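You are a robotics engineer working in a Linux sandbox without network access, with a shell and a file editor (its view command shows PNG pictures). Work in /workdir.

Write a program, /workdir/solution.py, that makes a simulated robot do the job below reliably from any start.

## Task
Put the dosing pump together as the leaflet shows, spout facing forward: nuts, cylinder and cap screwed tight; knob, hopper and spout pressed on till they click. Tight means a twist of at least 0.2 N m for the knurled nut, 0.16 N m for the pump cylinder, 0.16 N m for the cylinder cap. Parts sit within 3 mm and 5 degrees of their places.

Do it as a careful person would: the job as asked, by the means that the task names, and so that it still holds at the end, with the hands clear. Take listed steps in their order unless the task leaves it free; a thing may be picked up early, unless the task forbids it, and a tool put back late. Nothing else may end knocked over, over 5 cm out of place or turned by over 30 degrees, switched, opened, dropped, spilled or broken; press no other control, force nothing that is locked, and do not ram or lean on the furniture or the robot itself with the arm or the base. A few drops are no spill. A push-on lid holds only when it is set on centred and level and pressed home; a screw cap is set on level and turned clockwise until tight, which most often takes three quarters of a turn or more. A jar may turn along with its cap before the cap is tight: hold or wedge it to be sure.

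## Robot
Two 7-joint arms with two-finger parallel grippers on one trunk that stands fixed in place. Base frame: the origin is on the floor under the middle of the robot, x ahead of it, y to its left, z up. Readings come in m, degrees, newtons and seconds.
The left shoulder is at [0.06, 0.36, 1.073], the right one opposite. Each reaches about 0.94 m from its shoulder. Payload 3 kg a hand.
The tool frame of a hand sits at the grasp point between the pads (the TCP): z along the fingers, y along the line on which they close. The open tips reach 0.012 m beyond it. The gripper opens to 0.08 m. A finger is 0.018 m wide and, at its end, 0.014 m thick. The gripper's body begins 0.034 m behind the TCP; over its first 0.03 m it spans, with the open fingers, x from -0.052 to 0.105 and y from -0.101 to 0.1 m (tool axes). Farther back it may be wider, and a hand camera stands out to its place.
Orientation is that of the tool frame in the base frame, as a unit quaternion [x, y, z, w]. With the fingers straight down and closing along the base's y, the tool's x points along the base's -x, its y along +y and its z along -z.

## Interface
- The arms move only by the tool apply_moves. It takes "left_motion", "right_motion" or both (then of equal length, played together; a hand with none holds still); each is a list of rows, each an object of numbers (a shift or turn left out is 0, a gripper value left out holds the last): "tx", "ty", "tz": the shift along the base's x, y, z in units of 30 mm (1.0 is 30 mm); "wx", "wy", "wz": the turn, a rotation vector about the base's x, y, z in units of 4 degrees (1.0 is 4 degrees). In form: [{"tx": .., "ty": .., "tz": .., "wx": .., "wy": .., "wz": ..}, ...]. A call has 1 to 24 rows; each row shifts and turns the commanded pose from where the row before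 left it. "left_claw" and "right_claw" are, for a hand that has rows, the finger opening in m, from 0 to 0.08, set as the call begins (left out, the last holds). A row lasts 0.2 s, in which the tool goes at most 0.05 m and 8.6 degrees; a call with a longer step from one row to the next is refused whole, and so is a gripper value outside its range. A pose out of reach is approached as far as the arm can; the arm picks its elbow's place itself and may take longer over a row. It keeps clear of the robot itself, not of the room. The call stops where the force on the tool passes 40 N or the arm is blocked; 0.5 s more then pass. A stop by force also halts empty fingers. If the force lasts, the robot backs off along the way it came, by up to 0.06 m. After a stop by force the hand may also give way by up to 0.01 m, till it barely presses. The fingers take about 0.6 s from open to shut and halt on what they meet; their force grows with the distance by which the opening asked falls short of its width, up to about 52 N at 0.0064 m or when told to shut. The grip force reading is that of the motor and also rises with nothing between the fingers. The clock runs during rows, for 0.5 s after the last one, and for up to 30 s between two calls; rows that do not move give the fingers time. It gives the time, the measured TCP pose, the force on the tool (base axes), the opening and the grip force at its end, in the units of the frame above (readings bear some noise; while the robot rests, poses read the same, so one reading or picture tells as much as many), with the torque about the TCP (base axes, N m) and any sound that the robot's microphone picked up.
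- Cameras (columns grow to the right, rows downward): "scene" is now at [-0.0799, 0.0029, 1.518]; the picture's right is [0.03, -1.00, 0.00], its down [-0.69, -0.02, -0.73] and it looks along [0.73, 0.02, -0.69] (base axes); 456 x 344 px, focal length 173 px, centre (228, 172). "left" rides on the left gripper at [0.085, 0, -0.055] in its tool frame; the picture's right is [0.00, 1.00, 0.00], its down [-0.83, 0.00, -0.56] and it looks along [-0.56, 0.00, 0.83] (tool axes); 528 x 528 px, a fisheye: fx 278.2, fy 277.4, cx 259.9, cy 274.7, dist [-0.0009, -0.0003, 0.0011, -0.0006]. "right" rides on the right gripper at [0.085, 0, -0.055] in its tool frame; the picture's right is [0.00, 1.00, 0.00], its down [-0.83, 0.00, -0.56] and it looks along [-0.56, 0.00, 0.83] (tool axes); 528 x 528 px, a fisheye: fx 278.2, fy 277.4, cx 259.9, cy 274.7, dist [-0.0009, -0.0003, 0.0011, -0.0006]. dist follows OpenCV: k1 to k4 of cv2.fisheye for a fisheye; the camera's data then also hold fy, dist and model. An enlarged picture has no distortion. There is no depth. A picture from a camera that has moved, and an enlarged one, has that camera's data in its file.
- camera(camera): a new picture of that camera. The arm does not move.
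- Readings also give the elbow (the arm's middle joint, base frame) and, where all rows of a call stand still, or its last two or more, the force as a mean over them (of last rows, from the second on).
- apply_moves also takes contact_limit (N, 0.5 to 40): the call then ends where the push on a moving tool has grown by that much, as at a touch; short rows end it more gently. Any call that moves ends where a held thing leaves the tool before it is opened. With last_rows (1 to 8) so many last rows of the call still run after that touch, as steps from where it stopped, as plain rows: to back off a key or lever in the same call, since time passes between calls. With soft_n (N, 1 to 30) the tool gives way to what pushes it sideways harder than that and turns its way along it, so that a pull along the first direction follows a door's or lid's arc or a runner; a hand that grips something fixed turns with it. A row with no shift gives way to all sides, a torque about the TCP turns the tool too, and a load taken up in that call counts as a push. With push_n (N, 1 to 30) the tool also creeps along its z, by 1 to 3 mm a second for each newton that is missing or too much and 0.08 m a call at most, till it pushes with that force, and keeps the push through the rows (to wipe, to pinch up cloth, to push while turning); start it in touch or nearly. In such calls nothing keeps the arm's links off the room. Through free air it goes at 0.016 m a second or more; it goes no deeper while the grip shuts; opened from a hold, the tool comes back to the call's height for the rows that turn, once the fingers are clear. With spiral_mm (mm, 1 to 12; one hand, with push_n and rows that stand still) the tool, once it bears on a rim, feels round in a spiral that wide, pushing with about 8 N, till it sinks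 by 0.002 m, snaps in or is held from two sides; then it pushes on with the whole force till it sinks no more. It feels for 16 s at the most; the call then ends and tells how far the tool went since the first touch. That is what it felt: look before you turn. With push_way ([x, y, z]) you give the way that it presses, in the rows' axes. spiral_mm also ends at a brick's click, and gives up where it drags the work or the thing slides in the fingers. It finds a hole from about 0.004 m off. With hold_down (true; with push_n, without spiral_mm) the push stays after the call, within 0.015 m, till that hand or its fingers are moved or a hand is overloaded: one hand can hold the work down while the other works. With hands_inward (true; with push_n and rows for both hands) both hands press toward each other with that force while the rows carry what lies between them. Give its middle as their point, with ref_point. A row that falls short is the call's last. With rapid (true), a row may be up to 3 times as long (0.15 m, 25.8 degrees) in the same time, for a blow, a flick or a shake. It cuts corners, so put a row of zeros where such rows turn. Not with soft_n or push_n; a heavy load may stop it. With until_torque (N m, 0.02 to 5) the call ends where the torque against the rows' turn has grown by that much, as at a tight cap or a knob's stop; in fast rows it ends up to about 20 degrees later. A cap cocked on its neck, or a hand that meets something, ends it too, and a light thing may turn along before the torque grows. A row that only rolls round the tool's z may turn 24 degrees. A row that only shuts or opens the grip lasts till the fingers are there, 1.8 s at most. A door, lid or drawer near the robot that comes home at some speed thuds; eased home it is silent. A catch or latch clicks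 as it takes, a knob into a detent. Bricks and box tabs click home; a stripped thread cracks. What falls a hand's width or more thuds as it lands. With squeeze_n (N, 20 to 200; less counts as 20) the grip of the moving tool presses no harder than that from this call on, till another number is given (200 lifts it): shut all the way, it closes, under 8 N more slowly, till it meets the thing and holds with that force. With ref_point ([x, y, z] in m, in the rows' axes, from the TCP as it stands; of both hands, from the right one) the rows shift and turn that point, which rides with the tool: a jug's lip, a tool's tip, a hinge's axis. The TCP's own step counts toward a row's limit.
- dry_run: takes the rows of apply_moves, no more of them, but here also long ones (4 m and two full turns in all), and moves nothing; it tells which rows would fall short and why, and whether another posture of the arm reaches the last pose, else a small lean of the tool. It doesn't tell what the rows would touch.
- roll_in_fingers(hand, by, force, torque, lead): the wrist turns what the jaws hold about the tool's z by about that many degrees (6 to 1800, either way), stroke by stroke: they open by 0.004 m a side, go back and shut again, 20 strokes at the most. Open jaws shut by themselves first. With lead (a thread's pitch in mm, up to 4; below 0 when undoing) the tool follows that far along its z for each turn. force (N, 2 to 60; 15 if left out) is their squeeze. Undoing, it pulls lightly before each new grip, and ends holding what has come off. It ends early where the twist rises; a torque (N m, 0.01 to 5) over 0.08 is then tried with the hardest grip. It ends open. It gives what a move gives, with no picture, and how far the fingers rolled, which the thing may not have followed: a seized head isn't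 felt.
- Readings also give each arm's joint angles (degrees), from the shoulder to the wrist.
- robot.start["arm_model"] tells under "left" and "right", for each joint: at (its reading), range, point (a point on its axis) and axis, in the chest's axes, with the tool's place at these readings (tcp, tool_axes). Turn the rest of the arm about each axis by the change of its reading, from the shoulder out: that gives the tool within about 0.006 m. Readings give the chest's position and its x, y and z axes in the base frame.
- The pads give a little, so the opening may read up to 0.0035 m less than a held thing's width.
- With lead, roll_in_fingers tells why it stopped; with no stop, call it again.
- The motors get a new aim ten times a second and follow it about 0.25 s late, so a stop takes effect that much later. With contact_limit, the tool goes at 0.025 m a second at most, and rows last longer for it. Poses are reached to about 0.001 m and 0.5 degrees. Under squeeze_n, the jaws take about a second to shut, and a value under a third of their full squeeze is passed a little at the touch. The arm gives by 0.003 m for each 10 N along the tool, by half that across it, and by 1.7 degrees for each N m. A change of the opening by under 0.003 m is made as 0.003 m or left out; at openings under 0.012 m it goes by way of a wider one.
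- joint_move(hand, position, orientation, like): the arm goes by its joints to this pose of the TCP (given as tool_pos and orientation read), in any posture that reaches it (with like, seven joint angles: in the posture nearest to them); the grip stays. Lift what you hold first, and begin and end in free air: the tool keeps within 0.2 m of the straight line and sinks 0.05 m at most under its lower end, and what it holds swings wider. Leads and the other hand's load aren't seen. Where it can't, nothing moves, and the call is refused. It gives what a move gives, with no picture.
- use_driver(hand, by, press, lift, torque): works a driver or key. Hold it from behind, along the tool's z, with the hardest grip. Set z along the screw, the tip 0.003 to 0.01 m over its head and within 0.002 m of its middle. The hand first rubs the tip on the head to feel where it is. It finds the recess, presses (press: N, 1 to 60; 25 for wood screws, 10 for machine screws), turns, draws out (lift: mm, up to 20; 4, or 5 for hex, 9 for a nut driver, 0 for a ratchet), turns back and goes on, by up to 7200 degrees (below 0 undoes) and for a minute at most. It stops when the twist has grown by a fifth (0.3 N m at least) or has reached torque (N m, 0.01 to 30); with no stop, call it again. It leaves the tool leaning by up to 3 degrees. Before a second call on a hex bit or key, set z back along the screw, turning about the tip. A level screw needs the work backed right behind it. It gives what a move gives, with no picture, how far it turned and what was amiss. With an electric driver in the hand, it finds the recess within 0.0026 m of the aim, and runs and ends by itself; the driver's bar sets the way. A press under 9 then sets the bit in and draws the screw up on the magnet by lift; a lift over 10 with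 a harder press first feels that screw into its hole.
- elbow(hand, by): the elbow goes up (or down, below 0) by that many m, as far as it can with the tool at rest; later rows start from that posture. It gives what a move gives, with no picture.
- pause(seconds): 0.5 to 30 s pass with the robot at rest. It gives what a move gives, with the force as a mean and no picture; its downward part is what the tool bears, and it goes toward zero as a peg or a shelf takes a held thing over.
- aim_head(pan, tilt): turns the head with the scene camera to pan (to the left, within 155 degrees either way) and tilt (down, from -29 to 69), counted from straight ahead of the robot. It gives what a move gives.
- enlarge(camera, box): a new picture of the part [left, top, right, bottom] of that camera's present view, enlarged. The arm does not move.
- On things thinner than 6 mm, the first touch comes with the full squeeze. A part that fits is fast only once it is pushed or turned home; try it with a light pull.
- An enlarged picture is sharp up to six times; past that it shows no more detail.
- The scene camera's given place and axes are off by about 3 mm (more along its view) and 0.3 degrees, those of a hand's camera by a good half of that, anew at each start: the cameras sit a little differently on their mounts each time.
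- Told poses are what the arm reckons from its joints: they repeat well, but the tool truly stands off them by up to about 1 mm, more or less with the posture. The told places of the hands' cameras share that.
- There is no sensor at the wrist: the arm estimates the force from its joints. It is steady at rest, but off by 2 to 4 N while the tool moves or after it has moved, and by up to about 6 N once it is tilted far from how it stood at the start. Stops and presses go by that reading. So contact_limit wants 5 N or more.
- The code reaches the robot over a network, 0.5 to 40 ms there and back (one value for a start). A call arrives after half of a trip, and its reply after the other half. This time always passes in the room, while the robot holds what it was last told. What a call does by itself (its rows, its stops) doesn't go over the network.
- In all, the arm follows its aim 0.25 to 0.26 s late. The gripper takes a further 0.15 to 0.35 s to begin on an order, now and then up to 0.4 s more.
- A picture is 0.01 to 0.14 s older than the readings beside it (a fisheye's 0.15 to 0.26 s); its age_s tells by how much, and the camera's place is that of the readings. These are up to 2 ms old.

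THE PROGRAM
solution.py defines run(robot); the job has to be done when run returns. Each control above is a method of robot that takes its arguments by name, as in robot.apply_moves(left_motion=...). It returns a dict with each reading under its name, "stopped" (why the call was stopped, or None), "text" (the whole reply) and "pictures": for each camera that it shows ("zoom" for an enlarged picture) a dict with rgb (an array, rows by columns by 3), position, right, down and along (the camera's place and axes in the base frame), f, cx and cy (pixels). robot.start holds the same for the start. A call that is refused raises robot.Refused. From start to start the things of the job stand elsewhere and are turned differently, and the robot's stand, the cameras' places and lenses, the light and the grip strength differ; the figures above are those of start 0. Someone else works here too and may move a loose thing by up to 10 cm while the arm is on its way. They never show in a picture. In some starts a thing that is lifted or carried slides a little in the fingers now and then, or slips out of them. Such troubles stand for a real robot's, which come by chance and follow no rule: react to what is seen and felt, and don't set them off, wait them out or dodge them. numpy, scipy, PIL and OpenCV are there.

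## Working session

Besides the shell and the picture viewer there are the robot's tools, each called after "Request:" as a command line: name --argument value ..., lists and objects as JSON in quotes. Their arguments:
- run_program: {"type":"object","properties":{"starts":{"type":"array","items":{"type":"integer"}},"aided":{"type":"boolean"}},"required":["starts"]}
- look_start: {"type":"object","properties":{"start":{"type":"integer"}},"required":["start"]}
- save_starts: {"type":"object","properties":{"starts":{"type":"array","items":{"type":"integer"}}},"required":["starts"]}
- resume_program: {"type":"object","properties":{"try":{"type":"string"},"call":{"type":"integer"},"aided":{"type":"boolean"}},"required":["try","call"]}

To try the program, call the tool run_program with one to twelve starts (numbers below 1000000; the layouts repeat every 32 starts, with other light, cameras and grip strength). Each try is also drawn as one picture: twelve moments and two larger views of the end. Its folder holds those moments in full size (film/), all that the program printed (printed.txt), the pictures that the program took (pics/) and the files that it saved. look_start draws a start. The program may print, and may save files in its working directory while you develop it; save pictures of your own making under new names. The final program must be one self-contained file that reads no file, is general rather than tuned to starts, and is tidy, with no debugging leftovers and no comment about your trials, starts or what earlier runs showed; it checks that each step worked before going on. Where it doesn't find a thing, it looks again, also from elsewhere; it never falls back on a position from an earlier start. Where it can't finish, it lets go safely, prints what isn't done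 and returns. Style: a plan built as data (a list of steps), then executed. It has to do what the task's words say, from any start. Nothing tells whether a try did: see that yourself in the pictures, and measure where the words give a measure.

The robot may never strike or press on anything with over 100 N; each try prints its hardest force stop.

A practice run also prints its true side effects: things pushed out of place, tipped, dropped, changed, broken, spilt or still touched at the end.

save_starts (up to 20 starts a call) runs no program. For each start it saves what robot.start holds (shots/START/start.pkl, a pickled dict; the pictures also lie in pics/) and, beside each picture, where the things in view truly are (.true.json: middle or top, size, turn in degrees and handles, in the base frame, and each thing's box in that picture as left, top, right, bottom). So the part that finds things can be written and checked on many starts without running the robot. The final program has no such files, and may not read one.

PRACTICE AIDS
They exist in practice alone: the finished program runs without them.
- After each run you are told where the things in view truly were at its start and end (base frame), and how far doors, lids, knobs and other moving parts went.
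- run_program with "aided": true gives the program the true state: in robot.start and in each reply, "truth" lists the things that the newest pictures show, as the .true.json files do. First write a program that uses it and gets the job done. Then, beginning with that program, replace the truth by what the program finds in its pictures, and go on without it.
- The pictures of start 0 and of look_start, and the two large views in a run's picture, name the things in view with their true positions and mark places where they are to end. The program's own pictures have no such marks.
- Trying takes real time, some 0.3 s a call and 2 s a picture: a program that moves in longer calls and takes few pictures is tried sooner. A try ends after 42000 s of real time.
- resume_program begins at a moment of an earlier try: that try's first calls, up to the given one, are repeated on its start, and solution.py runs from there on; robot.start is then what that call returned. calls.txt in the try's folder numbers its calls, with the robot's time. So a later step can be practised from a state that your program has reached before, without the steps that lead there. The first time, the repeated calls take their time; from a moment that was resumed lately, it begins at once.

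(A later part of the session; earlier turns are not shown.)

```bash
cd /workdir && cat dev/p3_job.py | head -520
```

```text
# ---------------------------------------------------------------- the parts and the bench

@dataclass(frozen=True)
class Grip:
    """How a kind of part is held, in mm, N and degrees."""
    height: float        # of the TCP over the part's foot
    width: float         # what the jaws read on it
    squeeze: float
    leans: tuple
    ways: tuple = (0,)   # the tool's yaws on the part
    shift: float = 0.0   # of the TCP from the part's axis, along the way
    spare: float = 10.5  # by how much the fingers may stay short of it
    waists: tuple = ()   # the heights at which a tall part is taken when it lies
    shifts: tuple = ()   # further shifts, for a part that has come to lie in a tight spot

    def holds(self):
        """The tool's poses in the part's frame."""
        return [frame(turn("z", way) @ (self.shift, 0, self.height) * MM, pointing(way, lean) @ turn("z", flip))
                for way in self.ways for lean in self.leans for flip in (0, 180)]


FLAT, LOW, TALL = (0, -10, 10), (0, 10, 20), (0, 10, 20, 30, 40)
ALONG = (-85, -45, 45, 85)
GRIPS = {
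    "cover": Grip(20, 48, 200, FLAT, shifts=ALONG),
    "gasket": Grip(3, 47.4, 20, (0,), shifts=ALONG),
    "block": Grip(24, 48, 200, FLAT, shifts=ALONG),
    "hopper": Grip(84, 54.6, 30, TALL, waists=(22, 74)),
    "knob": Grip(16, 24.7, 30, LOW),
    "spout": Grip(48.5, 18.5, 40, LOW, (45, 135), 5.5, waists=(18,)),
    "seat": Grip(22, 23, 30, LOW),
    "piston": Grip(85, 9.3, 30, TALL, waists=(32, 60)),
    "cylinder": Grip(68, 33.4, 30, TALL, waists=(24, 50)),
    "cap": Grip(17, 41, 30, LOW),
    "nut": Grip(16, 27, 30, LOW),
    "ball": Grip(18.5, 14.6, 20, (0,), spare=1, shifts=(4.5,)),
}
# Where the gasket's sides can't be got at, one finger dips into a port's hole and the other takes its end.
PINCH, PINCHED_AT = Grip(14, 39.3, 20, (25, 35), (-90, 90), spare=2.5), 87.5
PAIRED = ("seat", "ball", "nut")
# The rests that parts have in their trays: offset along the part, length, breadth and height (mm).
RESTS = {
    "ball": [(0, 24, 24, 5)],
    "spout": [(0, 24, 24, 10)],
    "hopper": [(0, 28, 28, 10)],
    "piston": [(0, 37, 37, 8)],
    "cylinder": [(0, 37, 37, 8)],
    "gasket": [(u, 10, 36, 12) for u in (-75, -25, 25, 75)],
}
MEETING = (0.62, 0.0, 1.06)  # where one hand holds a part up for the other
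LAYING = 18  # the cost of setting a part down so that it has to be taken up once more
STUD_STAGES = (74, 62)  # heights (mm) just under the studs' tips and under the step where their threads end


@dataclass(eq=False)
class Part:
    kind: str
    pose: np.ndarray
    fast: bool = False     # it has clicked home
    stray: bool = False    # it has left its place in the tray, and may rest in any posture
    doubted: bool = False  # its pose is only a guess
    holder: Hand = None    # the hand that holds it up for the other

    @property
    def model(self):
        return MODELS[self.kind]

    @property
    def fallen(self):
        return tilt_of(self.pose) > 32

    @property
    def lying(self):
        return self.fallen and bool(GRIPS[self.kind].waists)

    def style(self, hold):
        return PINCH if self.model.length and abs(hold[0, 1]) > 0.7 else GRIPS[self.kind]

    def width(self, hold):
        """What the jaws read on it when it is held so."""
        if self.lying:
            return 2 * self.model.shapes[0].radius_near(hold[2, 3], 8 * MM) - 0.7 * MM
        return self.style(hold).width * MM

    def opening(self, hold):
        """How wide the jaws are on the way to this hold."""
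        skew = np.arcsin(abs(hold[2, 1]))
        margin = 12 if self.stray and not self.holder else 16 if self.model.length else 21
        return self.width(hold) / np.cos(skew) + (18 * np.tan(skew) + margin) * MM

    def grip(self, hold):
        """Its pose in the tool's frame after the jaws have shut: it slides to their middle and, if round, turns."""
        held = inverse(hold)
        if not self.model.length:
            axis = held[:3, 2]
            held = frame(rotation=Rotation.align_vectors([axis * (1, 0, 1)], [axis])[0].as_matrix()) @ held
        if self.style(hold) is not PINCH:
            held[1, 3] = 0
        return held

    def spine(self):
        half = max(self.model.length / 2 - self.model.breadth, 0) / MM
        return lattice(np.linspace(-half, half, 1 + int(half / 10)), 0, 0)

    def core(self, levels):
        """Points in its own frame, on so many levels from its top down, that it keeps within its breadth of."""
        spine = lattice(0, (0, -20, -40), 0) if self.model.nozzle else self.spine()
        return (spine + UP * np.linspace(self.model.height, 0, levels)[:, None, None]).reshape(-1, 3)

    def hull(self):
        return (self.core(2)[:, None] + circle(8) * self.model.breadth).reshape(-1, 3)

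    def posts(self, base=np.eye(4)):
        """Upright posts that cover it: rows of x, y, radius and top."""
        pose, breadth = base @ self.pose, self.model.breadth
        slope = np.hypot(*pose[:2, 2])
        if self.model.length and slope > 0.07:
            face = lattice(np.linspace(-103, 103, 27), np.linspace(-19, 19, 5), self.model.height / MM)
            return [(x, y, 5 * MM, z) for x, y, z in moved(pose, face)]
        core = self.core(1 + int(self.model.height * slope / (10 * MM)) + self.fallen)
        radii = [self.model.shapes[0].radius_near(z, 6 * MM) if self.fallen and self.model.coat else breadth
                 for z in core[:, 2]]
        return [(x, y, radius, z + slope * radius) for (x, y, z), radius in zip(moved(pose, core), radii)]

    def holds(self):
        """The tool's poses, in its frame, in which it could be taken, in sets that hold it alike."""
        grip = GRIPS[self.kind]
        if self.model.length or not self.fallen:
            turns = np.array([upright((0, 0, 0), yaw) for yaw in np.arange(0, 360, self.model.period or 15)])
            leans = TALL if self.stray and not self.holder and not self.model.length else grip.leans
            holds = [hold for shift in (grip.shift, *grip.shifts * self.stray)
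                     for hold in replace(grip, leans=leans, shift=shift).holds()]
            if self.kind == "gasket" and self.stray:
                holds += [frame((PINCHED_AT * MM, 0, 0)) @ hold for hold in PINCH.holds()]
            elif self.model.length and abs(self.pose[2, 1]) > 0.05:
                plumb = frame(rotation=turn("x", -np.degrees(np.arctan2(*self.pose[2, 1:3]))))
                holds += [plumb @ raised(hold, -abs(self.pose[2, 1]) * self.model.breadth) for hold in holds]
            return [turns @ hold for hold in holds]
        bearing, back = yaw_of(self.pose[:, 2:]), inverse(self.pose)
        if self.lying:
            return [np.array([back @ frame(moved(self.pose, UP * waist * MM),
                                           pointing(bearing + flip + side * skew, lean))
                              for side in (-1, 1)])
                    for waist in grip.waists for flip in (0, 180)
                    for lean in range(-40, 31, 10) for skew in (0, 15, 30, 45)]
        level = back @ frame(place_of(self.pose), turn("ZY", (bearing, tilt_of(self.pose))))
        turns = np.array([level @ upright((0, 0, 0), yaw) for yaw in range(0, 360, 15)])
        grips = [replace(grip, leans=[*range(0, 51, 10), *range(55, 121, 5)]),
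                 replace(grip, leans=range(125, 181, 5), height=self.model.height / MM - grip.height)]
        return [turns @ hold for each in grips for hold in each.holds()]


@dataclass
class Load:
    part: Part
    grip: np.ndarray  # the part's pose in the tool's frame
    width: float
    goal: np.ndarray = None  # its pose at home, in the stand's frame, if it is to be mounted
    tries: int = 0


def flat(place):
    return complex(place[0], place[1])


def outside(pose, points, length=MODELS["tray"].length, breadth=2 * MODELS["tray"].breadth):
    """How far points of the table, given as complex numbers, lie outside a rectangle, such as a tray."""
    local = (points - flat(place_of(pose))) / flat(pose[:, 0])
    return np.maximum(np.abs(local.real) - length / 2, np.abs(local.imag) - breadth / 2)


def around(place, reach):
    return np.array([(place[0] - reach, place[0] + reach), (place[1] - reach, place[1] + reach)])


def group(shapes, paint=()):
    """Shapes that are fitted as one; they lie within the room of the finished pump."""
    return Model(shapes, paint, 0.0, 0.19, 0.06, 0.24)


class Bench:
    """What is known of the things on the table, and how the hands look for them."""

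    def __init__(self, robot):
        self.hands = self.left, self.right = Hand(robot, "left", self), Hand(robot, "right", self)
        self.busy = None
        self.stand = None
        self.stand_moved = False
        self.loose = []
        self.fitted = []  # with their poses in the stand's frame
        self.last_seen = {}
        self.snags = []  # the tool's poses at the setbacks of the present step
        self.trays = {}
        self.terraces = []  # low rectangles, each over those before it: pose, length, breadth and top
        self.front, self.back = 0.57, 1.0  # where the table begins, and where the leaflet may begin

    def site(self, u, height):
        return self.stand @ frame((u * MM, 0, height * MM))

    def posts(self, without=None):
        posts = [post for part in self.loose if part is not without for post in part.posts()]
        posts += [post for part in self.loose if part.holder and part is not without for post in part.holder.posts()]
        if self.stand is not None:
            posts += [post for part in self.fitted if part is not without for post in part.posts(self.stand)]
            posts += [(x, y, 4 * MM, z) for x, y, z in moved(self.stand, lattice((-STUD, STUD), 0, 79))]
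        return np.array(posts).reshape(-1, 4)

    def assembly(self, without=None):
        parts = [Placed(part.model, part.pose) for part in self.fitted if part is not without]
        return group([MODELS["stand"]] + parts, MODELS["stand"].paint)

    def in_tray(self, place, inset=0.0):
        return any(outside(tray, flat(place)) < -inset for tray in self.trays.values())

    def covered(self, ground, spots, without=None):
        """The heights of the ground at points of the table, with the stand's plate and the flat parts on it."""
        flats = [(part.model, part.pose) for part in self.loose if not (part.doubted or part.fallen or part is without)]
        if self.stand is not None:
            flats += [(MODELS["stand"], self.stand)] + [(part.model, self.stand @ part.pose) for part in self.fitted]
        for model, pose in flats:
            if model.length:
                face = pose @ frame(UP * model.face)
                top = face[2, 3] - ((spots - flat(place_of(face))) * flat(face[:, 2]).conjugate()).real / face[2, 2]
                inside = outside(face, spots, model.length, 2 * model.breadth) < MM
                ground = np.maximum(ground, top * inside)
        return ground

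    def headroom(self, points, without=None):
        """How far each set of points keeps above the table, the leaflet, the trays and all that is flat."""
        spots = points[..., 0] + 1j * points[..., 1]
        ground = TABLE + 1.8 * np.maximum(spots.real - self.back, 0) * (np.abs(spots.imag) < 0.33)
        for pose, length, breadth, top in self.terraces:
            ground[outside(pose, spots, length, breadth) < 0] = top
        return (points[..., 2] - self.covered(ground, spots, without)).min(-1)

    def floor(self, place):
        """The height on which a loose part lies there."""
        return float(self.covered(TRAY if self.in_tray(place) else TABLE, flat(place)))

    # ---- sharing the room

    def use(self, hand):
        """Gives the room over the table to this hand."""
        for other in self.hands:
            if other is not hand and not other.parked and not any(part.holder is other for part in self.loose):
                other.park()
        self.busy = hand
        return hand

    def free_hand(self, spot):
        return self.use(min(self.hands,
                            key=lambda hand: apart(hand.shoulder, spot) + bool(hand.load) - 0.1 * (hand is self.busy)))

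    def lookouts(self, near):
        """Brings a camera over this spot first and then over all the others; after that, again from the side."""
        others = [(x, y) for x in (0.66, 0.84) for y in (-0.45, -0.2, 0.05, 0.3, 0.55)]
        for swing in (0, 90):
            for spot in [near[:2]] + sorted(others, key=lambda spot: apart(spot, near)):
                hand = self.free_hand(spot)
                rotation = pointing(-swing * hand.sign)
                way = spot + 0.04 * rotation[:2, 0] - hand.shoulder[:2]
                way *= min(1.0, 0.76 / np.linalg.norm(way))
                hand.travel(frame((*hand.shoulder[:2] + way, 1.01), rotation), claw=0.08)
                yield hand, around(spot, 0.17)

    # ---- finding

    def note_tray(self, side, picture):
        area = around((0.75, picture.eye[1]), 0.18)
        seen = max((fit([picture], MODELS["tray"], guess @ upright((0, 0, 0), yaw))
                    for guess in upright_guesses(picture, MODELS["tray"], area, TABLE, np.arange(0, 180, 3.0), 3)
                    for yaw in (0, -1.5, 1.5)), key=lambda seen: seen.support * seen.colour ** 2, default=best([]))
        if seen.score < 0.15:
            raise Setback("no tray is in view")
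        self.trays[side] = seen.pose
        self.terraces += [(seen.pose, 281 * MM, 241 * MM, TABLE + 11 * MM), (seen.pose, 264 * MM, 224 * MM, TRAY)]
        return seen.pose

    def note_rests(self, tray):
        for part in self.loose:
            if outside(tray, flat(place_of(part.pose))) < 0:
                pose = part.pose if part.model.length else frame(place_of(part.pose), tray[:3, :3])
                self.terraces += [(pose @ frame((u * MM, 0, 0)), length * MM, breadth * MM, TRAY + height * MM)
                                  for u, length, breadth, height in RESTS.get(part.kind, ())]

    def note_front(self, picture):
        xs = np.arange(0.45, 0.65, 3 * MM)
        plan, shown = picture.plan(xs, picture.eye[1] + np.arange(-0.2, 0.2, 5 * MM), TABLE)
        on_table = (likeness(plan, "table") * shown).mean(1)
        self.front = xs[np.argmax(on_table[4:] - on_table[:-4]) + 2]

    def missing(self, kind):
        known = self.loose + self.fitted + [hand.load.part for hand in self.hands if hand.load]
        return (2 if kind in PAIRED else 1) - sum(part.kind == kind for part in known)

    def tiles(self, hand, area, models, margin):
        """Pictures that show these models anywhere in the area, each with its share of the area."""
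        area[0] = np.clip(area[0], self.front, self.back + 0.1)
        if models[0].length:
            return [(hand.view(), area)]
        heights = np.array([TABLE, TRAY + max(model.height for model in models)]) / MM
        halves = [[(low, (low + high) / 2), ((low + high) / 2, high)] for low, high in area]
        tiles = [np.array([xs, ys]) for xs in halves[0] for ys in halves[1]]
        return [(hand.closeup(lattice(*(tile + (-margin, margin)) / MM, heights)), tile) for tile in tiles]

    def note_parts(self, hand, kinds, tray):
        """Notes the parts of these kinds that stand in a tray."""
        tiles = self.tiles(hand, around(place_of(tray), 0.14), [MODELS[kind] for kind in kinds], 20 * MM)
        for kind in kinds:
            floor = (lambda _: TRAY + 12 * MM) if kind == "gasket" else self.floor
            sightings = [seen for picture, tile in tiles for seen in detect(picture, MODELS[kind], tile, floor)]
            for seen in sorted(sightings, key=lambda seen: -seen.score - 0.25 * self.in_tray(seen.pose[:, 3], 20 * MM)):
                face, posts = moved(seen.pose, UP * MODELS[kind].face), self.posts()
                clear = gaps(np.linspace(face, tiles[0][0].eye, 60), posts[posts[:, 3] > face[2] - 6 * MM]) > 3 * MM
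                vacant = gaps(middle_of(MODELS[kind], seen.pose)[None], posts) > 0
                if seen.score > 0.3 and clear and vacant and self.missing(kind):
                    self.loose.append(Part(kind, seen.pose))

    def screens(self, place, reach, without=None):
        """The known things within reach of a place, as shapes that may hide others."""
        things = [Placed(part.model, part.pose) for part in self.loose if part is not without]
        things += [] if self.stand is None else [Placed(self.assembly(), self.stand)]
        return [thing for thing in things if apart(place_of(thing.pose), place) < reach + thing.shape.size]

    def detect_unknown(self, pictures, model, area, count):
        """Sightings of a model in any posture within the area, in the room that the known things leave free."""
        screens, posts = self.screens(area.mean(1), (np.ptp(area, axis=1).max() + model.size) / 2), self.posts()
        return detect_stray([picture.behind(screens) for picture in pictures], model, area, self.floor,
                            lambda pose: gaps(middle_of(model, pose)[None], posts) > 0, count)

    def suspects(self, kind):
        """What looks like a part of this kind from each of the lookouts."""
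        model = MODELS[kind]
        for hand, area in self.lookouts(self.last_seen.get(kind, (0.76, 0.35 if model.length else -0.25))):
            sightings = [seen for picture, tile in self.tiles(hand, area, [model], model.size / 2 + 10 * MM)
                         for seen in self.detect_unknown([picture], model, tile, 2) if seen.proves(model, 0.4)]
            for _ in range(3):
                if sightings:
                    pose = best(sightings, "merit").pose
                    sightings = [seen for seen in sightings
                                 if apart(*map(partial(middle_of, model), (seen.pose, pose))) > 15 * MM]
                    yield Part(kind, pose, doubted=True)

    def examine(self, part):
        """Looks at a doubted part from two sides, and either measures it or forgets it."""
        model, middle = part.model, middle_of(part.model, part.pose)
        hand, top = self.free_hand(middle), np.r_[middle[:2], self.floor(middle) + model.height + model.length / 3]
        poses = np.array([hand.within_reach(frame(top + over * MM * UP, pointing(yaw)))
                          for over in (45, 85, 130) for yaw in range(0, 360, 15)])
        costs = hand.drawbacks(poses, 0.08, self.posts(part), middle) + poses[:, 2, 3] / (30 * MM)
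        pictures = []
        for _ in range(2):
            pose = poses[np.argmin(costs + np.abs(hand.roll(poses) - hand.wrist) / 150)]
            hand.travel(pose, claw=0.08)
            pictures.append(hand.closeup(middle + circle(8) * (model.size / 2 + 35 * MM)))
            costs += 3 * (1 + poses[:, :3, 0] @ pose[:3, 0]) ** 2
        self.loose.remove(part)
        seen = best(self.detect_unknown(pictures, model, around(middle, 30 * MM), 3), "merit")
        if seen.proves(model):
            plumb = tilt_of(seen.pose) < (1.5 if model.length else 5)
            self.loose.insert(0, Part(part.kind, erected(model, seen.pose) if plumb else seen.pose, stray=True))
            self.back = max(self.back, model.box(seen.pose, 0)[:, 0].max())

    def find(self, kind):
        """A loose part of this kind. Doubts are cleared first, and while one is missing the table is searched."""
        for part in [part for part in self.loose if part.doubted]:
            self.last_seen[part.kind] = middle_of(part.model, part.pose)
            self.examine(part)
        suspects = self.suspects(kind)
        while self.missing(kind):
            suspect = next(suspects, None)
            if suspect is None:
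                raise Lost(f"a {kind} is nowhere to be seen")
            self.loose.append(suspect)
            self.examine(suspect)
        return next(part for part in self.loose if part.kind == kind)

    def lose(self, kind, pose):
        """Notes that a part has gone from this pose, and may have fallen."""
        middle = middle_of(MODELS[kind], pose)
        below = resting(MODELS[kind], np.r_[middle[:2], self.floor(middle)], levelled(pose)[:3, :3])
        self.loose.insert(0, Part(kind, below, doubted=True))

    def fit_stand(self, picture, guess, without=None):
        """Fits the stand with what is on it, from a few turns of the guess."""
        model, spread = self.assembly(without), (5 * MM, 5 * MM, 0.3 * MM, 0.02, 0.02, 2)
        return max((fit([picture], model, guess @ upright((0, 0, 0), yaw), spread, 6 * MM) for yaw in (0, -1.6, 1.6)),
                   key=lambda seen: seen.support)

    def find_stand(self):
        known = [] if self.stand is None else [self.stand]
        for hand, area in self.lookouts(place_of(known[0]) if known else (0.75, 0.06)):
            picture = hand.view()
            poses = known + upright_guesses(picture, MODELS["stand"], area, TABLE, np.arange(0, 360, 4.0), 3)
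            seen = best(self.fit_stand(picture, pose) for pose in poses)
            if seen.score > 0.35:
                self.stand, self.stand_moved = upright((*seen.pose[:2, 3], TABLE), yaw_of(seen.pose)), False
                return
        raise Setback("the stand is nowhere to be seen")

    # ---- measuring from close by

    def measure_loose(self, hand, part):
        """Measures a part from over it."""
        model, before, limits = part.model, part.pose, (8 * MM, 14)
        picture, middle = hand.closeup(model.box(before, 20 * MM)), middle_of(model, before)
        if part.holder:
            tool, limits = part.holder.pose, (18 * MM, 60)
            picture = picture.behind([Placed(Gripper(part.holder.width), tool)])
            poses = [tool @ twist((slid * MM, 0, 0, 0, swung, 0)) @ inverse(tool) @ before
                     for slid in (0, -6, 6) for swung in (0, -9, 9)]
            spread = (4 * MM, MM, 3 * MM, 0.5, 5, 0.5)
            seen = best((fit([picture], model.all_over(), pose, spread, 3 * MM, tool) for pose in poses), "merit")
            seen, found = aim_nozzle(picture, model, seen, 45), seen.proves(model, 0.4)
        elif part.stray:
            seen = fit([picture.behind(self.screens(middle, model.size / 2, part))], model.all_over(), before,
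                       (2 * MM, 2 * MM, 0.2 * MM, 0.2, 0.2, 1), 3 * MM, frame(middle))
            found = seen.proves(model, 0.4) or seen.support > 0.5
        else:
            yaws = yaw_of(before) + np.arange(-12, 13, 4)
            seen = best(detect(picture, model, around(middle, 20 * MM), lambda _: before[2, 3], yaws, 2)
                        + [fit([picture], model, before)])
            seen.pose[2, 3], found = before[2, 3], seen.score > 0.33
        pose = turned_like(model, seen.pose, before)
        changes = apart(middle, middle_of(model, pose)), np.linalg.norm(difference(before, pose)[1])
        if not found or np.greater(changes, limits).any():
            raise Setback(f"the {part.kind} is not where it was")
        part.pose = pose

    @staticmethod
    def measure_load(hand):
        """Measures how the part sits in the fingers, where it may have slid or swung."""
        model, guess = hand.load.part.model, hand.pose @ hand.load.grip
        picture = hand.closeup(model.box(guess, 12 * MM))
        tilt = 2.5 if hand.load.part.stray else max(0.3, model.height / (80 * MM))
        if model.length:
            spread = (3 * MM, 0.5 * MM, 3 * MM, 0.3, 3, 0.5)
            changes = [(0, 0, z * MM, 0, swing, 0) for z in (0, -4, -8) for swing in (0, -3, 3)]
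        else:
            spread = (2 * MM, 2 * MM, 0.05 * MM, tilt, tilt, 3 if model.period else 1e-3)
            changes = [(0, 0, z * MM, 0, 0, 0) for z in (0, 2, 3, 4, *range(-2, -11, -1))]

        def merit(seen):
            shift = (place_of(seen.pose) - place_of(guess)) / MM
            return seen.support - 0.08 * np.hypot(*shift[:2]) - (0.05 if model.length else 0.15) * (abs(shift[2]) > 1.5)

        seen = max((fit([picture], model, guess @ twist(change), spread, 2 * MM) for change in changes), key=merit)
        if seen.support < 0.25:
            raise Setback(f"the {hand.load.part.kind} can't be made out in the fingers")
        if model.squat and not hand.load.part.stray:  # what was measured at the pick is as sure as this fit
            seen.pose[:2, 3] = (seen.pose[:2, 3] + guess[:2, 3]) / 2
        hand.load.grip = inverse(hand.pose) @ seen.pose

    def measure_stand(self, hand, points, without=None):
        """Measures the stand, with what is on it, by the edges near these points; gives the picture."""
        picture = hand.closeup(points)
        if hand.load:
            picture.screens.append(Placed(hand.load.part.model, hand.pose @ hand.load.grip))
        if without:
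            picture.screens.append(Placed(without.model, self.stand @ without.pose))
        seen = self.fit_stand(picture, self.stand, without)
        if seen.support < 0.33:
            self.stand_moved = True
            raise Setback("the stand is not where it was")
        self.stand = upright((*seen.pose[:2, 3], TABLE), yaw_of(seen.pose))
        return picture

    def inspect(self, hand, part):
        """Where a part truly sits on the stand, from over it; None if it isn't there."""
        self.measure_stand(hand, part.model.box(self.stand @ part.pose, 18 * MM), without=part)
        model, expected = part.model, self.stand @ part.pose
        picture = hand.closeup(model.box(expected, 18 * MM))
        if part.kind == "ball":
            crown = replace(model, paint=model.paint[:1])
            return expected if colour_agreement(picture, crown, expected) > 0.15 else None
        picture.screens.append(Placed(self.assembly(part), self.stand))
        spread = (MM, MM, 3 * MM, 1, 3 if model.length else 1, 3 if model.period else 1e-3)
        changes = [(0, 0, z * MM, 0, swing, 0) for z in (0, 4, 8, 13, 19, 26)
                   for swing in ((0, -3, 3) if model.length and z else (0,))]
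        seen = max((fit([picture], model, expected @ twist(change), spread, 3 * MM) for change in changes),
                   key=lambda seen: seen.support - 0.05 * apart(place_of(seen.pose), place_of(expected)) / MM)
        seen = aim_nozzle(picture, model, seen)
        return seen.pose if seen.support > (0.45 if seen.colour > 0.3 else 0.6) else None

    # ---- after a setback

    def recover(self):
        """Frees the working hand, notes where a load that it has lost may be, and finds the stand if need be."""
        hand = self.busy
        if hand:
            self.snags.append(hand.pose)
            cramped = hand.cramped
            if hand.load:
                self.check_load(hand)
            if not hand.load:
                hand.move(claw=hand.width + 12 * MM, still=1, firmly=True)
            hand.move(hand.within_reach(raised(hand.pose, 30 * MM)), contact_limit=20, still=2)
            if cramped or hand.cramped:
                hand.untangle()
            hand.resume_aim()
        for part in [part for part in self.loose if part.holder]:
            hand = self.use(part.holder)
            self.loose.remove(part)
            hand.load = Load(Part(part.kind, part.pose, stray=True), inverse(hand.pose) @ part.pose, hand.width)
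            hand.travel(frame(MEETING, pointing(heading(hand.aim))))
        if self.stand_moved:
            self.find_stand()
        self.use(next((hand for hand in self.hands if hand.load), self.busy))

    def check_load(self, hand):
        """Feels whether the hand still holds its load, and as before."""
        load, pose = hand.load, hand.pose @ hand.load.grip
        hand.move(claw=0, still=10, firmly=True)
        if hand.width < 4 * MM:
            hand.load = None
            if load.goal is not None and alike(pose, self.stand @ load.goal, 30 * MM, 20):
                self.fitted.append(Part(load.part.kind, load.goal))
            else:
```

```bash
cd /workdir && sed -n 520,860p dev/p3_job.py
```

```text
            else:
                self.lose(load.part.kind, pose)
        elif abs(hand.width - load.width) > 3 * MM:
            load.goal = None


# ---------------------------------------------------------------- taking parts up and setting them down

def shortfall(bench, part, holds):
    """How far the fingers have to stay back from these holds to keep clear of the ground."""
    tips = np.vstack([finger_points(width)[:12] for width in (part.opening(holds[0]), part.width(holds[0]))])
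    poses, back = part.pose @ holds, np.zeros(len(holds))
    for _ in range(2):
        lacking = (0 if part.model.length else 1.2 * MM) - bench.headroom(carried(drawn_back(poses, back), tips), part)
        back += np.maximum(lacking, 0) / np.maximum(-poses[:, 2, 2], 0.3)
    return back


def off_centre(hold):
    return np.hypot(*hold[:2, 3])


def skewed(hold):
    return abs(hold[2, 1]) > 0.1


def erecting_lean(grip):
    """The tool's lean at which a part that is held so stands upright."""
    return np.degrees(np.arctan2(-grip[0, 2], -grip[2, 2]))


def cost_of_taking(bench, hand, part, holds, posts):
    poses, opening, back = part.pose @ holds, part.opening(holds[0]), shortfall(bench, part, holds)
    posts = np.vstack([posts, part.holder.posts()]) if part.holder else posts
    cost = hand.drawbacks(drawn_back(poses, back), opening, posts, moved(part.pose, UP * part.model.face))
    if part.holder:
        cost += 3 * np.abs(poses[:, :3, 1] @ part.holder.pose[:3, 1])
    if part.lying:
        gripper = carried(drawn_back(holds, back), np.vstack([BODY_POINTS, finger_points(opening)]))
        cost += sum(3 * crowding(shape.gaps(gripper), 5 * MM)
                    for shape in part.model.shapes if isinstance(shape, Lathe))
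    return (cost + (back / (7 * MM)) ** 2 + lack(-back, -part.style(holds[0]).spare * MM, 0.4 * MM)
            + (holds[:, 2, 1] / 0.22) ** 2 + (off_centre(holds[0]) / (25 * MM)) ** 2 + lack(-opening, -0.08, MM)
            + np.abs(hand.roll(poses) - hand.wrist) / 200)


def pick_up(bench, hand, part, hold):
    """Takes a part up, or out of the other hand; if that fails, its pose is in doubt."""
    grip, width, opening = part.style(hold), part.width(hold), part.opening(hold)
    over = 110 if part.model.length else 60 if part.fallen else 45
    bench.use(hand).travel(raised(part.pose @ hold, over * MM), claw=opening)
    part.doubted = True
    bench.measure_loose(hand, part)
    grasp = drawn_back(part.pose @ hold, shortfall(bench, part, hold[None])[0])
    near = frame(15 * MM * (UP - grasp[2, 1] * grasp[:3, 1])) @ grasp
    hand.move(raised(near, (30 if part.stray else 15) * MM))
    hand.feel(near, grasp)
    if (place_of(part.pose @ hold) - place_of(hand.pose)) @ grasp[:3, 2] > (grip.spare + 2.5) * MM:
        raise Setback(f"the fingers met something on the way to the {part.kind}")
    hand.close_on(width, grip.squeeze, opening - width - 6 * MM if part.lying or skewed(hold) else 2.5 * MM)
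    bench.loose.remove(part)
    hold, askew = inverse(part.pose) @ hand.pose, hand.width > width + 3 * MM
    hand.load = Load(part, inverse(hold) if askew else part.grip(hold), hand.width)
    if part.holder:
        part.holder.move(claw=part.holder.width + 16 * MM, still=2)
        part.holder.move(drawn_back(part.holder.aim, 70 * MM), firmly=True)
        bench.use(hand)
    hand.rise(20 * MM, stride=10 * MM)


def cost_of_offering(part, grip):
    """The cost of holding a lying part up for the other hand, which has to keep clear of this one."""
    if not part.lying or not 45 < erecting_lean(grip) < 115:
        return np.inf
    body = moved(inverse(grip), BODY_POINTS)
    top = body[np.hypot(body[:, 0], body[:, 1]) < 0.11, 2].max()
    return 2 + crowding((GRIPS[part.kind].height + 34) * MM - top, 12 * MM)


def offer(bench, hand):
    """Holds the hand's load upright, from the side, where the other hand can take it."""
    kind, grip = hand.load.part.kind, hand.load.grip
    for lean in (0, erecting_lean(grip)):  # leaning on the way there could flip the wrist over
        hand.travel(frame(MEETING, pointing(-95 * hand.sign, lean)))
    hand.load = bench.busy = None
    bench.loose.insert(0, Part(kind, hand.pose @ grip, stray=True, holder=hand))


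def free_spots(bench, hand, part):
    """The roomiest flat places in and between the trays that the hand reaches, with a cost for each."""
    cell, (right, left) = 5 * MM, sorted(tray[1, 3] for tray in bench.trays.values())
    xs, ys = np.arange(bench.front, bench.back, cell), np.arange(right - 0.18, left + 0.18, cell)
    grid = np.stack(np.broadcast_arrays(xs[:, None], ys[None, :], 0.0), -1)
    ground, spots = -bench.headroom(grid[:, :, None]), grid[..., 0] + 1j * grid[..., 1]
    in_tray = np.min([outside(tray, spots) for tray in bench.trays.values()], 0) < 0
    free = (ground < TRAY + MM) & (in_tray | ((right < ys) & (ys < left)))
    for x, y, radius, _ in bench.posts(part):
        free &= np.abs(spots - complex(x, y)) > radius + 8 * MM
    cells = cv2.distanceTransform(np.pad(free, 1).astype(np.uint8), cv2.DIST_L2, 5)[1:-1, 1:-1]
    room = cell * cells - part.model.breadth
    cost = (lack(room, 30 * MM, 12 * MM) + lack(room, 8 * MM, MM) + 1.0 * ~in_tray - room / (50 * MM)
            + lack(-np.abs(spots - flat(hand.shoulder)), -0.68, 35 * MM)
            + ~in_tray * lack(xs - bench.front, 0.1, 0.02)[:, None])
    found = []
    for _ in range(16 if part.model.length else 6):
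        index = np.unravel_index(np.argmin(cost), cost.shape)
        found.append((grid[index] + UP * ground[index], cost[index]))
        cost[np.abs(spots - spots[index]) < 40 * MM] = np.inf
    return found


def way_down(bench, hand, part, grip, spots):
    """The cost and the tool's pose of the best way to let go of a part that is held so.

    It is to stand; where the hand can't lean far enough for that, it is laid with its top toward the arm."""
    model, posts, width = part.model, bench.posts(part), part.width(inverse(grip)) + 10 * MM
    places = np.array([upright(place, yaw) for place, _ in spots for yaw in range(0, 360, 15)])
    fixed = np.repeat([cost for _, cost in spots], 24)
    options, askew = [(np.inf, None)], model.coat and abs(grip[1, 2]) > 0.15
    for lying in (0, -90, 90) if model.coat else (0,):
        for slant in (0, -8, 8, -16, 16, -24, 24) if model.squat and model.coat else (0,):
            lean = wrapped(erecting_lean(grip) + lying + slant)
            if not -56 < lean < 46 or abs(lean) > abs(lean - slant) or (askew and not lying):
                continue
            poses = places @ resting(model, np.zeros(3), pointing(0, lean) @ grip[:3, :3])
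            tools = poses @ inverse(grip)
            drop = np.max([0 * fixed, 8 * MM - bench.headroom(carried(tools, BODY_POINTS)),
                           MM - bench.headroom(carried(tools, finger_points(width)))], 0)
            tools[:, 2, 3] += drop
            hull = carried(poses, part.hull())
            cost = (fixed + hand.drawbacks(tools, width, posts) + (slant / 11) ** 2 + abs(lean) / 40
                    + (drop / (5 * MM if model.squat or model.length or lying else 1.5 * MM)) ** 2
                    + lack(gaps(hull, posts), 22 * MM, 4 * MM)
                    + lack(hand.reach_to_spare(drawn_back(tools, 20 * MM)), 8 * MM, 3 * MM))
            if lying:
                top = poses[:, 0, 2] + 1j * poses[:, 1, 2]
                cost += LAYING + (np.angle(top / flat(hand.shoulder - spots[0][0]), deg=True) / 45) ** 2
            elif model.period:
                yaws = np.degrees(np.arctan2(poses[:, 1, 0], poses[:, 0, 0]))
                cost += lack(-np.abs(wrapped(yaws - yaw_of(bench.stand), model.period)), -60,
                             20 if model.length else 100)
                cost += lack(bench.headroom(hull), -MM, 0.5 * MM)
            options.append((cost.min(), tools[np.argmin(cost)]))
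    return min(options, key=lambda option: option[0])


def set_down(bench, hand):
    """Lets go of the hand's load on a free spot."""
    part, grip = hand.load.part, hand.load.grip
    _, goal = way_down(bench, hand, part, grip, free_spots(bench, hand, part))
    if goal is None:
        raise Setback(f"the {part.kind} can't be set down")
    above = raised(frame(place_of(goal), pointing(heading(goal))), 80 * MM)
    bench.use(hand).travel(above)
    hand.travel(raised(goal, 35 * MM))
    hand.feel(raised(goal, -MM), still=1)
    if hand.pose[2, 3] > goal[2, 3] + 15 * MM:
        raise Setback(f"the {part.kind} met something on its way down")
    hand.load = None
    bench.loose.insert(0, Part(part.kind, hand.pose @ grip, doubted=True))
    hand.move(claw=hand.width + 12 * MM, still=1)
    clear = drawn_back(hand.aim, 20 * MM)
    hand.move(clear, raised(clear, 20 * MM + part.model.height), firmly=True)
    hand.travel(raised(frame(place_of(hand.aim), above[:3, :3]), 0))


def best_move(bench, part, may_offer=False):
    """The best way to take a part up and to leave it better: the cost, the hand, its hold and what it then does."""
    posts, picks, options = bench.posts(part), [], [(np.inf, None, None, None)]
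    for hand in [hand for hand in bench.hands if hand is not part.holder]:
        spots = free_spots(bench, hand, part)
        for holds in part.holds():
            poses = part.pose @ holds
            holds = holds[(poses[:, 2, 2] < -0.55) & (hand.reach_to_spare(poses) > 0)]
            if len(holds):
                costs = cost_of_taking(bench, hand, part, holds, posts)
                hold = holds[np.argmin(costs)]
                grip = part.grip(drawn_back(hold, shortfall(bench, part, hold[None])[0]))
                picks.append((costs.min(), hand, hold, grip, spots))
                if may_offer:
                    options.append((costs.min() + cost_of_offering(part, grip), hand, hold, offer))
    for cost, hand, hold, grip, spots in sorted(picks, key=lambda pick: pick[0]):
        if cost + LAYING * part.lying < min(6 * HOPELESS, *(option[0] for option in options)):
            options.append((cost + way_down(bench, hand, part, grip, spots)[0], hand, hold, set_down))
    return min(options, key=lambda option: option[0])


def rearrange(bench, part):
    """Moves a part that can't be mounted from where it lies, or else what is in its way."""
    cost, *way = best_move(bench, part, True)
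    options, loose = [(cost, part, *way)], bench.loose
    for other in loose if cost > 1.5 * HOPELESS and not part.holder else ():
        if other is not part and apart(place_of(other.pose), place_of(part.pose)) < 0.15:
            bench.loose = [each for each in loose if each is not other]
            then, bench.loose = best_move(bench, part, True)[0], loose
            if then < cost - 15:
                first, *way = best_move(bench, other)
                options.append((first + then + 5, other, *way))
    cost, chosen, hand, hold, leave = min(options, key=lambda option: option[0])
    if cost > 8 * HOPELESS:
        part.doubted = True
        raise Setback(f"no hand gets at the {part.kind}")
    pick_up(bench, hand, chosen, hold)
    leave(bench, hand)


# ---------------------------------------------------------------- steps

class Survey:
    """Calibrates the cameras and finds the trays, the parts and the stand."""

    def __str__(self):
        return "finding the parts"

    def do(self, bench):
        for hand, plates in ((bench.right, False), (bench.left, True)):
            bench.use(hand).calibrate((0.72, 0.39 if plates else -0.22, 1.02))
            view = hand.view()
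            bench.note_front(view)
            kinds = [kind for kind in GRIPS if bool(MODELS[kind].length) == plates]
            tray = bench.note_tray(hand.side, view)
            bench.note_parts(hand, kinds, tray)
            bench.note_rests(tray)
        bench.find_stand()
        corners = [MODELS["stand"].box(bench.stand, 0), MODELS["tray"].box(bench.trays["right"], 0)]
        bench.back = np.max(corners, (0, 1))[0] + 30 * MM


class BringNear:
    """Draws the stand by its studs to where the arms can work on it with the tool upright.

    Points of the table are complex numbers here. A stand that is pulled by one stud trails
    behind it like a cart, with TRAIL for its wheelbase."""
    TRAIL = 0.2
    SIDES = np.array([-1, 1])[:, None, None]
    WAYS = np.exp(1j * np.radians(np.arange(0, 360, 15)))[:, None]
    LENGTHS = np.arange(1, 11) * 0.02
    RIM = np.r_[np.add.outer((-60j, 60j), np.linspace(-120, 120, 13)).ravel(),
                np.add.outer((-120, 120), np.linspace(-40j, 40j, 5)).ravel()] * MM

    def __str__(self):
        return "bringing the stand within reach"

    def room(self, bench, centres, axes):
        """How far the stand keeps from the trays, from parts outside them and from tipping over the table's edge."""
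        rim = centres[..., None] + axes[..., None] * self.RIM
        strays = [post for part in bench.loose if part.pose[2, 3] < TRAY for post in part.posts()]
        return np.min([15 * MM + 3 * (rim.real.min(-1) - bench.front)]
                      + [outside(tray, rim).min(-1) for tray in bench.trays.values()]
                      + [np.abs(rim - flat(post)).min(-1) - post[2] for post in strays], 0)

    @staticmethod
    def awkwardness(bench, cover, centres, axes):
        """The cost of working on the stand there: for reach, for the table's edge, for turning the cover to fit."""
        left, right = bench.hands
        studs = np.max([np.abs(centres + u * MM * axes - flat(right.shoulder)) for u in (-STUD, STUD)], 0)
        rolls = [np.angle(axis / (centre - flat(left.shoulder)), deg=True) + 45
                 for centre, axis in ((centres, axes), (flat(place_of(cover)), flat(cover[:, 0])))]
        return (lack(-studs, -0.775, 5 * MM) + lack(-np.abs(centres - flat(left.shoulder)), -0.77, 5 * MM)
                + lack(centres.real - bench.front, 0.13, 20 * MM)
                + np.min([strain(rolls[0] + flip) + strain(rolls[1] + flip) for flip in (0, 180)], 0).clip(0, 14))

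    def pulls(self, bench, centre, axis):
        """Where each pull (by side, way and length) takes the stand, and what it costs."""
        end = axis * self.SIDES
        angle = np.angle(end / self.WAYS)
        after = self.WAYS * np.exp(2j * np.arctan(np.tan(angle / 2) * np.exp(-self.LENGTHS / self.TRAIL)))
        start = centre + STUD * MM * end
        finish = start + self.WAYS * self.LENGTHS
        centres, axes = finish - STUD * MM * after, after * self.SIDES
        wanted = min(15 * MM, self.room(bench, np.array(centre), np.array(axis)))
        tightest = np.minimum.accumulate(self.room(bench, centres, axes), -1)
        stretch = np.min([np.maximum(np.abs(start - flat(hand.shoulder)), np.abs(finish - flat(hand.shoulder)))
                          for hand in bench.hands], 0)
        cost = (3 + 8 * self.LENGTHS + lack(tightest, wanted, 4 * MM) + lack(-stretch, -0.785, 4 * MM)
                + lack(-np.abs(angle), -1.8, 0.2))
        return np.stack([centres, axes, cost], -1).reshape(-1, 3)

    def best_pull(self, bench, most):
        """The stud and the shift that begin the best way of so many pulls at most; None if the stand may stay."""
        cover = bench.find("cover").pose
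        centre, axis = flat(place_of(bench.stand)), flat(bench.stand[:, 0])
        least, choice = self.awkwardness(bench, cover, centre, axis), None
        ends = self.pulls(bench, centre, axis)
        firsts = np.arange(len(ends))
        for pulls_left in reversed(range(most)):
            costs, awkward = ends[:, 2].real, self.awkwardness(bench, cover, ends[:, 0], ends[:, 1])
            index = np.argmin(costs + awkward)
            if costs[index] + awkward[index] < least:
                least, choice = costs[index] + awkward[index], firsts[index]
            order = [i for i in np.argsort(costs + 0.3 * np.sqrt(awkward))[:20000] if costs[i] + 3 < least]
            if not order or not pulls_left:
                break
            cells = np.round(ends[order, 0] / 0.025) + 1000 * np.round(np.angle(ends[order, 1]) / 0.2)
            order = np.array(order)[np.sort(np.unique(cells, return_index=True)[1])[:150]]
            ends = np.vstack([self.pulls(bench, *ends[i, :2]) + (0, 0, costs[i]) for i in order])
            firsts = np.repeat(firsts[order], len(ends) // len(order))
        if choice is None:
            return None
        side, way, length = np.unravel_index(choice, (2, len(self.WAYS), len(self.LENGTHS)))
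        shift = self.WAYS[way, 0] * self.LENGTHS[length]
        return STUD * self.SIDES[side, 0, 0], np.array([shift.real, shift.imag, 0])

    @staticmethod
    def pull(bench, u, shift):
        stud, posts = place_of(bench.site(u, 60)), bench.posts()
        posts = posts[np.linalg.norm(posts[:, :2] - stud[:2], axis=1) > MM]
        poses = np.array([frame(stud, pointing(yaw)) for yaw in range(0, 360, 10)])
        across = np.abs(poses[:, :3, 0] @ shift) / np.linalg.norm(shift)
        stages = [frame(share * shift) @ poses for share in (0, 0.5, 1)]
        costs = np.array([np.max([hand.drawbacks(stage, 0.04, posts) for stage in stages], 0)
                          + 2 * across + np.abs(hand.roll(poses) - hand.wrist) / 200 + 2 * (hand is not bench.busy)
                          for hand in bench.hands])
        which, index = np.unravel_index(np.argmin(costs), costs.shape)
        hand = bench.use(bench.hands[which])
        hand.travel(raised(poses[index], 60 * MM), claw=0.04)
        bench.measure_stand(hand, stud + lattice((-60, 60), (-60, 60), (-46, 19)))
        grasp = frame(place_of(bench.site(u, 60)), poses[index, :3, :3])
        if hand.feel(raised(grasp, 40 * MM), grasp):
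            raise Setback("the fingers met something on the way to the stud")
        hand.close_on(7.5 * MM, 200)
        hand.move(raised(grasp, 8 * MM), frame(shift + 8 * MM * UP) @ grasp, contact_limit=36)
        hand.move(frame((*hand.aim[:2, 3], grasp[2, 3]), grasp[:3, :3]), stride=4 * MM)
        hand.move(claw=0.04, still=1)
        bench.stand = frame(place_of(hand.pose) - place_of(grasp)) @ bench.stand
        hand.rise(45 * MM)

    def do(self, bench):
        for most in (5, 5, 5, 5, 4, 3, 2, 1):
            pull = self.best_pull(bench, most)
            if pull is None:
                return
            self.pull(bench, *pull)
            bench.find_stand()


def best_of(bench, poses, width, posts, watched=None):
    """The hand, and which of these tool poses, with the fewest drawbacks."""
    costs = np.array([hand.drawbacks(poses, width, posts, watched) + np.abs(hand.roll(poses) - hand.wrist) / 100
                      + 5 * (hand is not bench.busy) for hand in bench.hands])
    which, index = np.unravel_index(np.argmin(costs), costs.shape)
```

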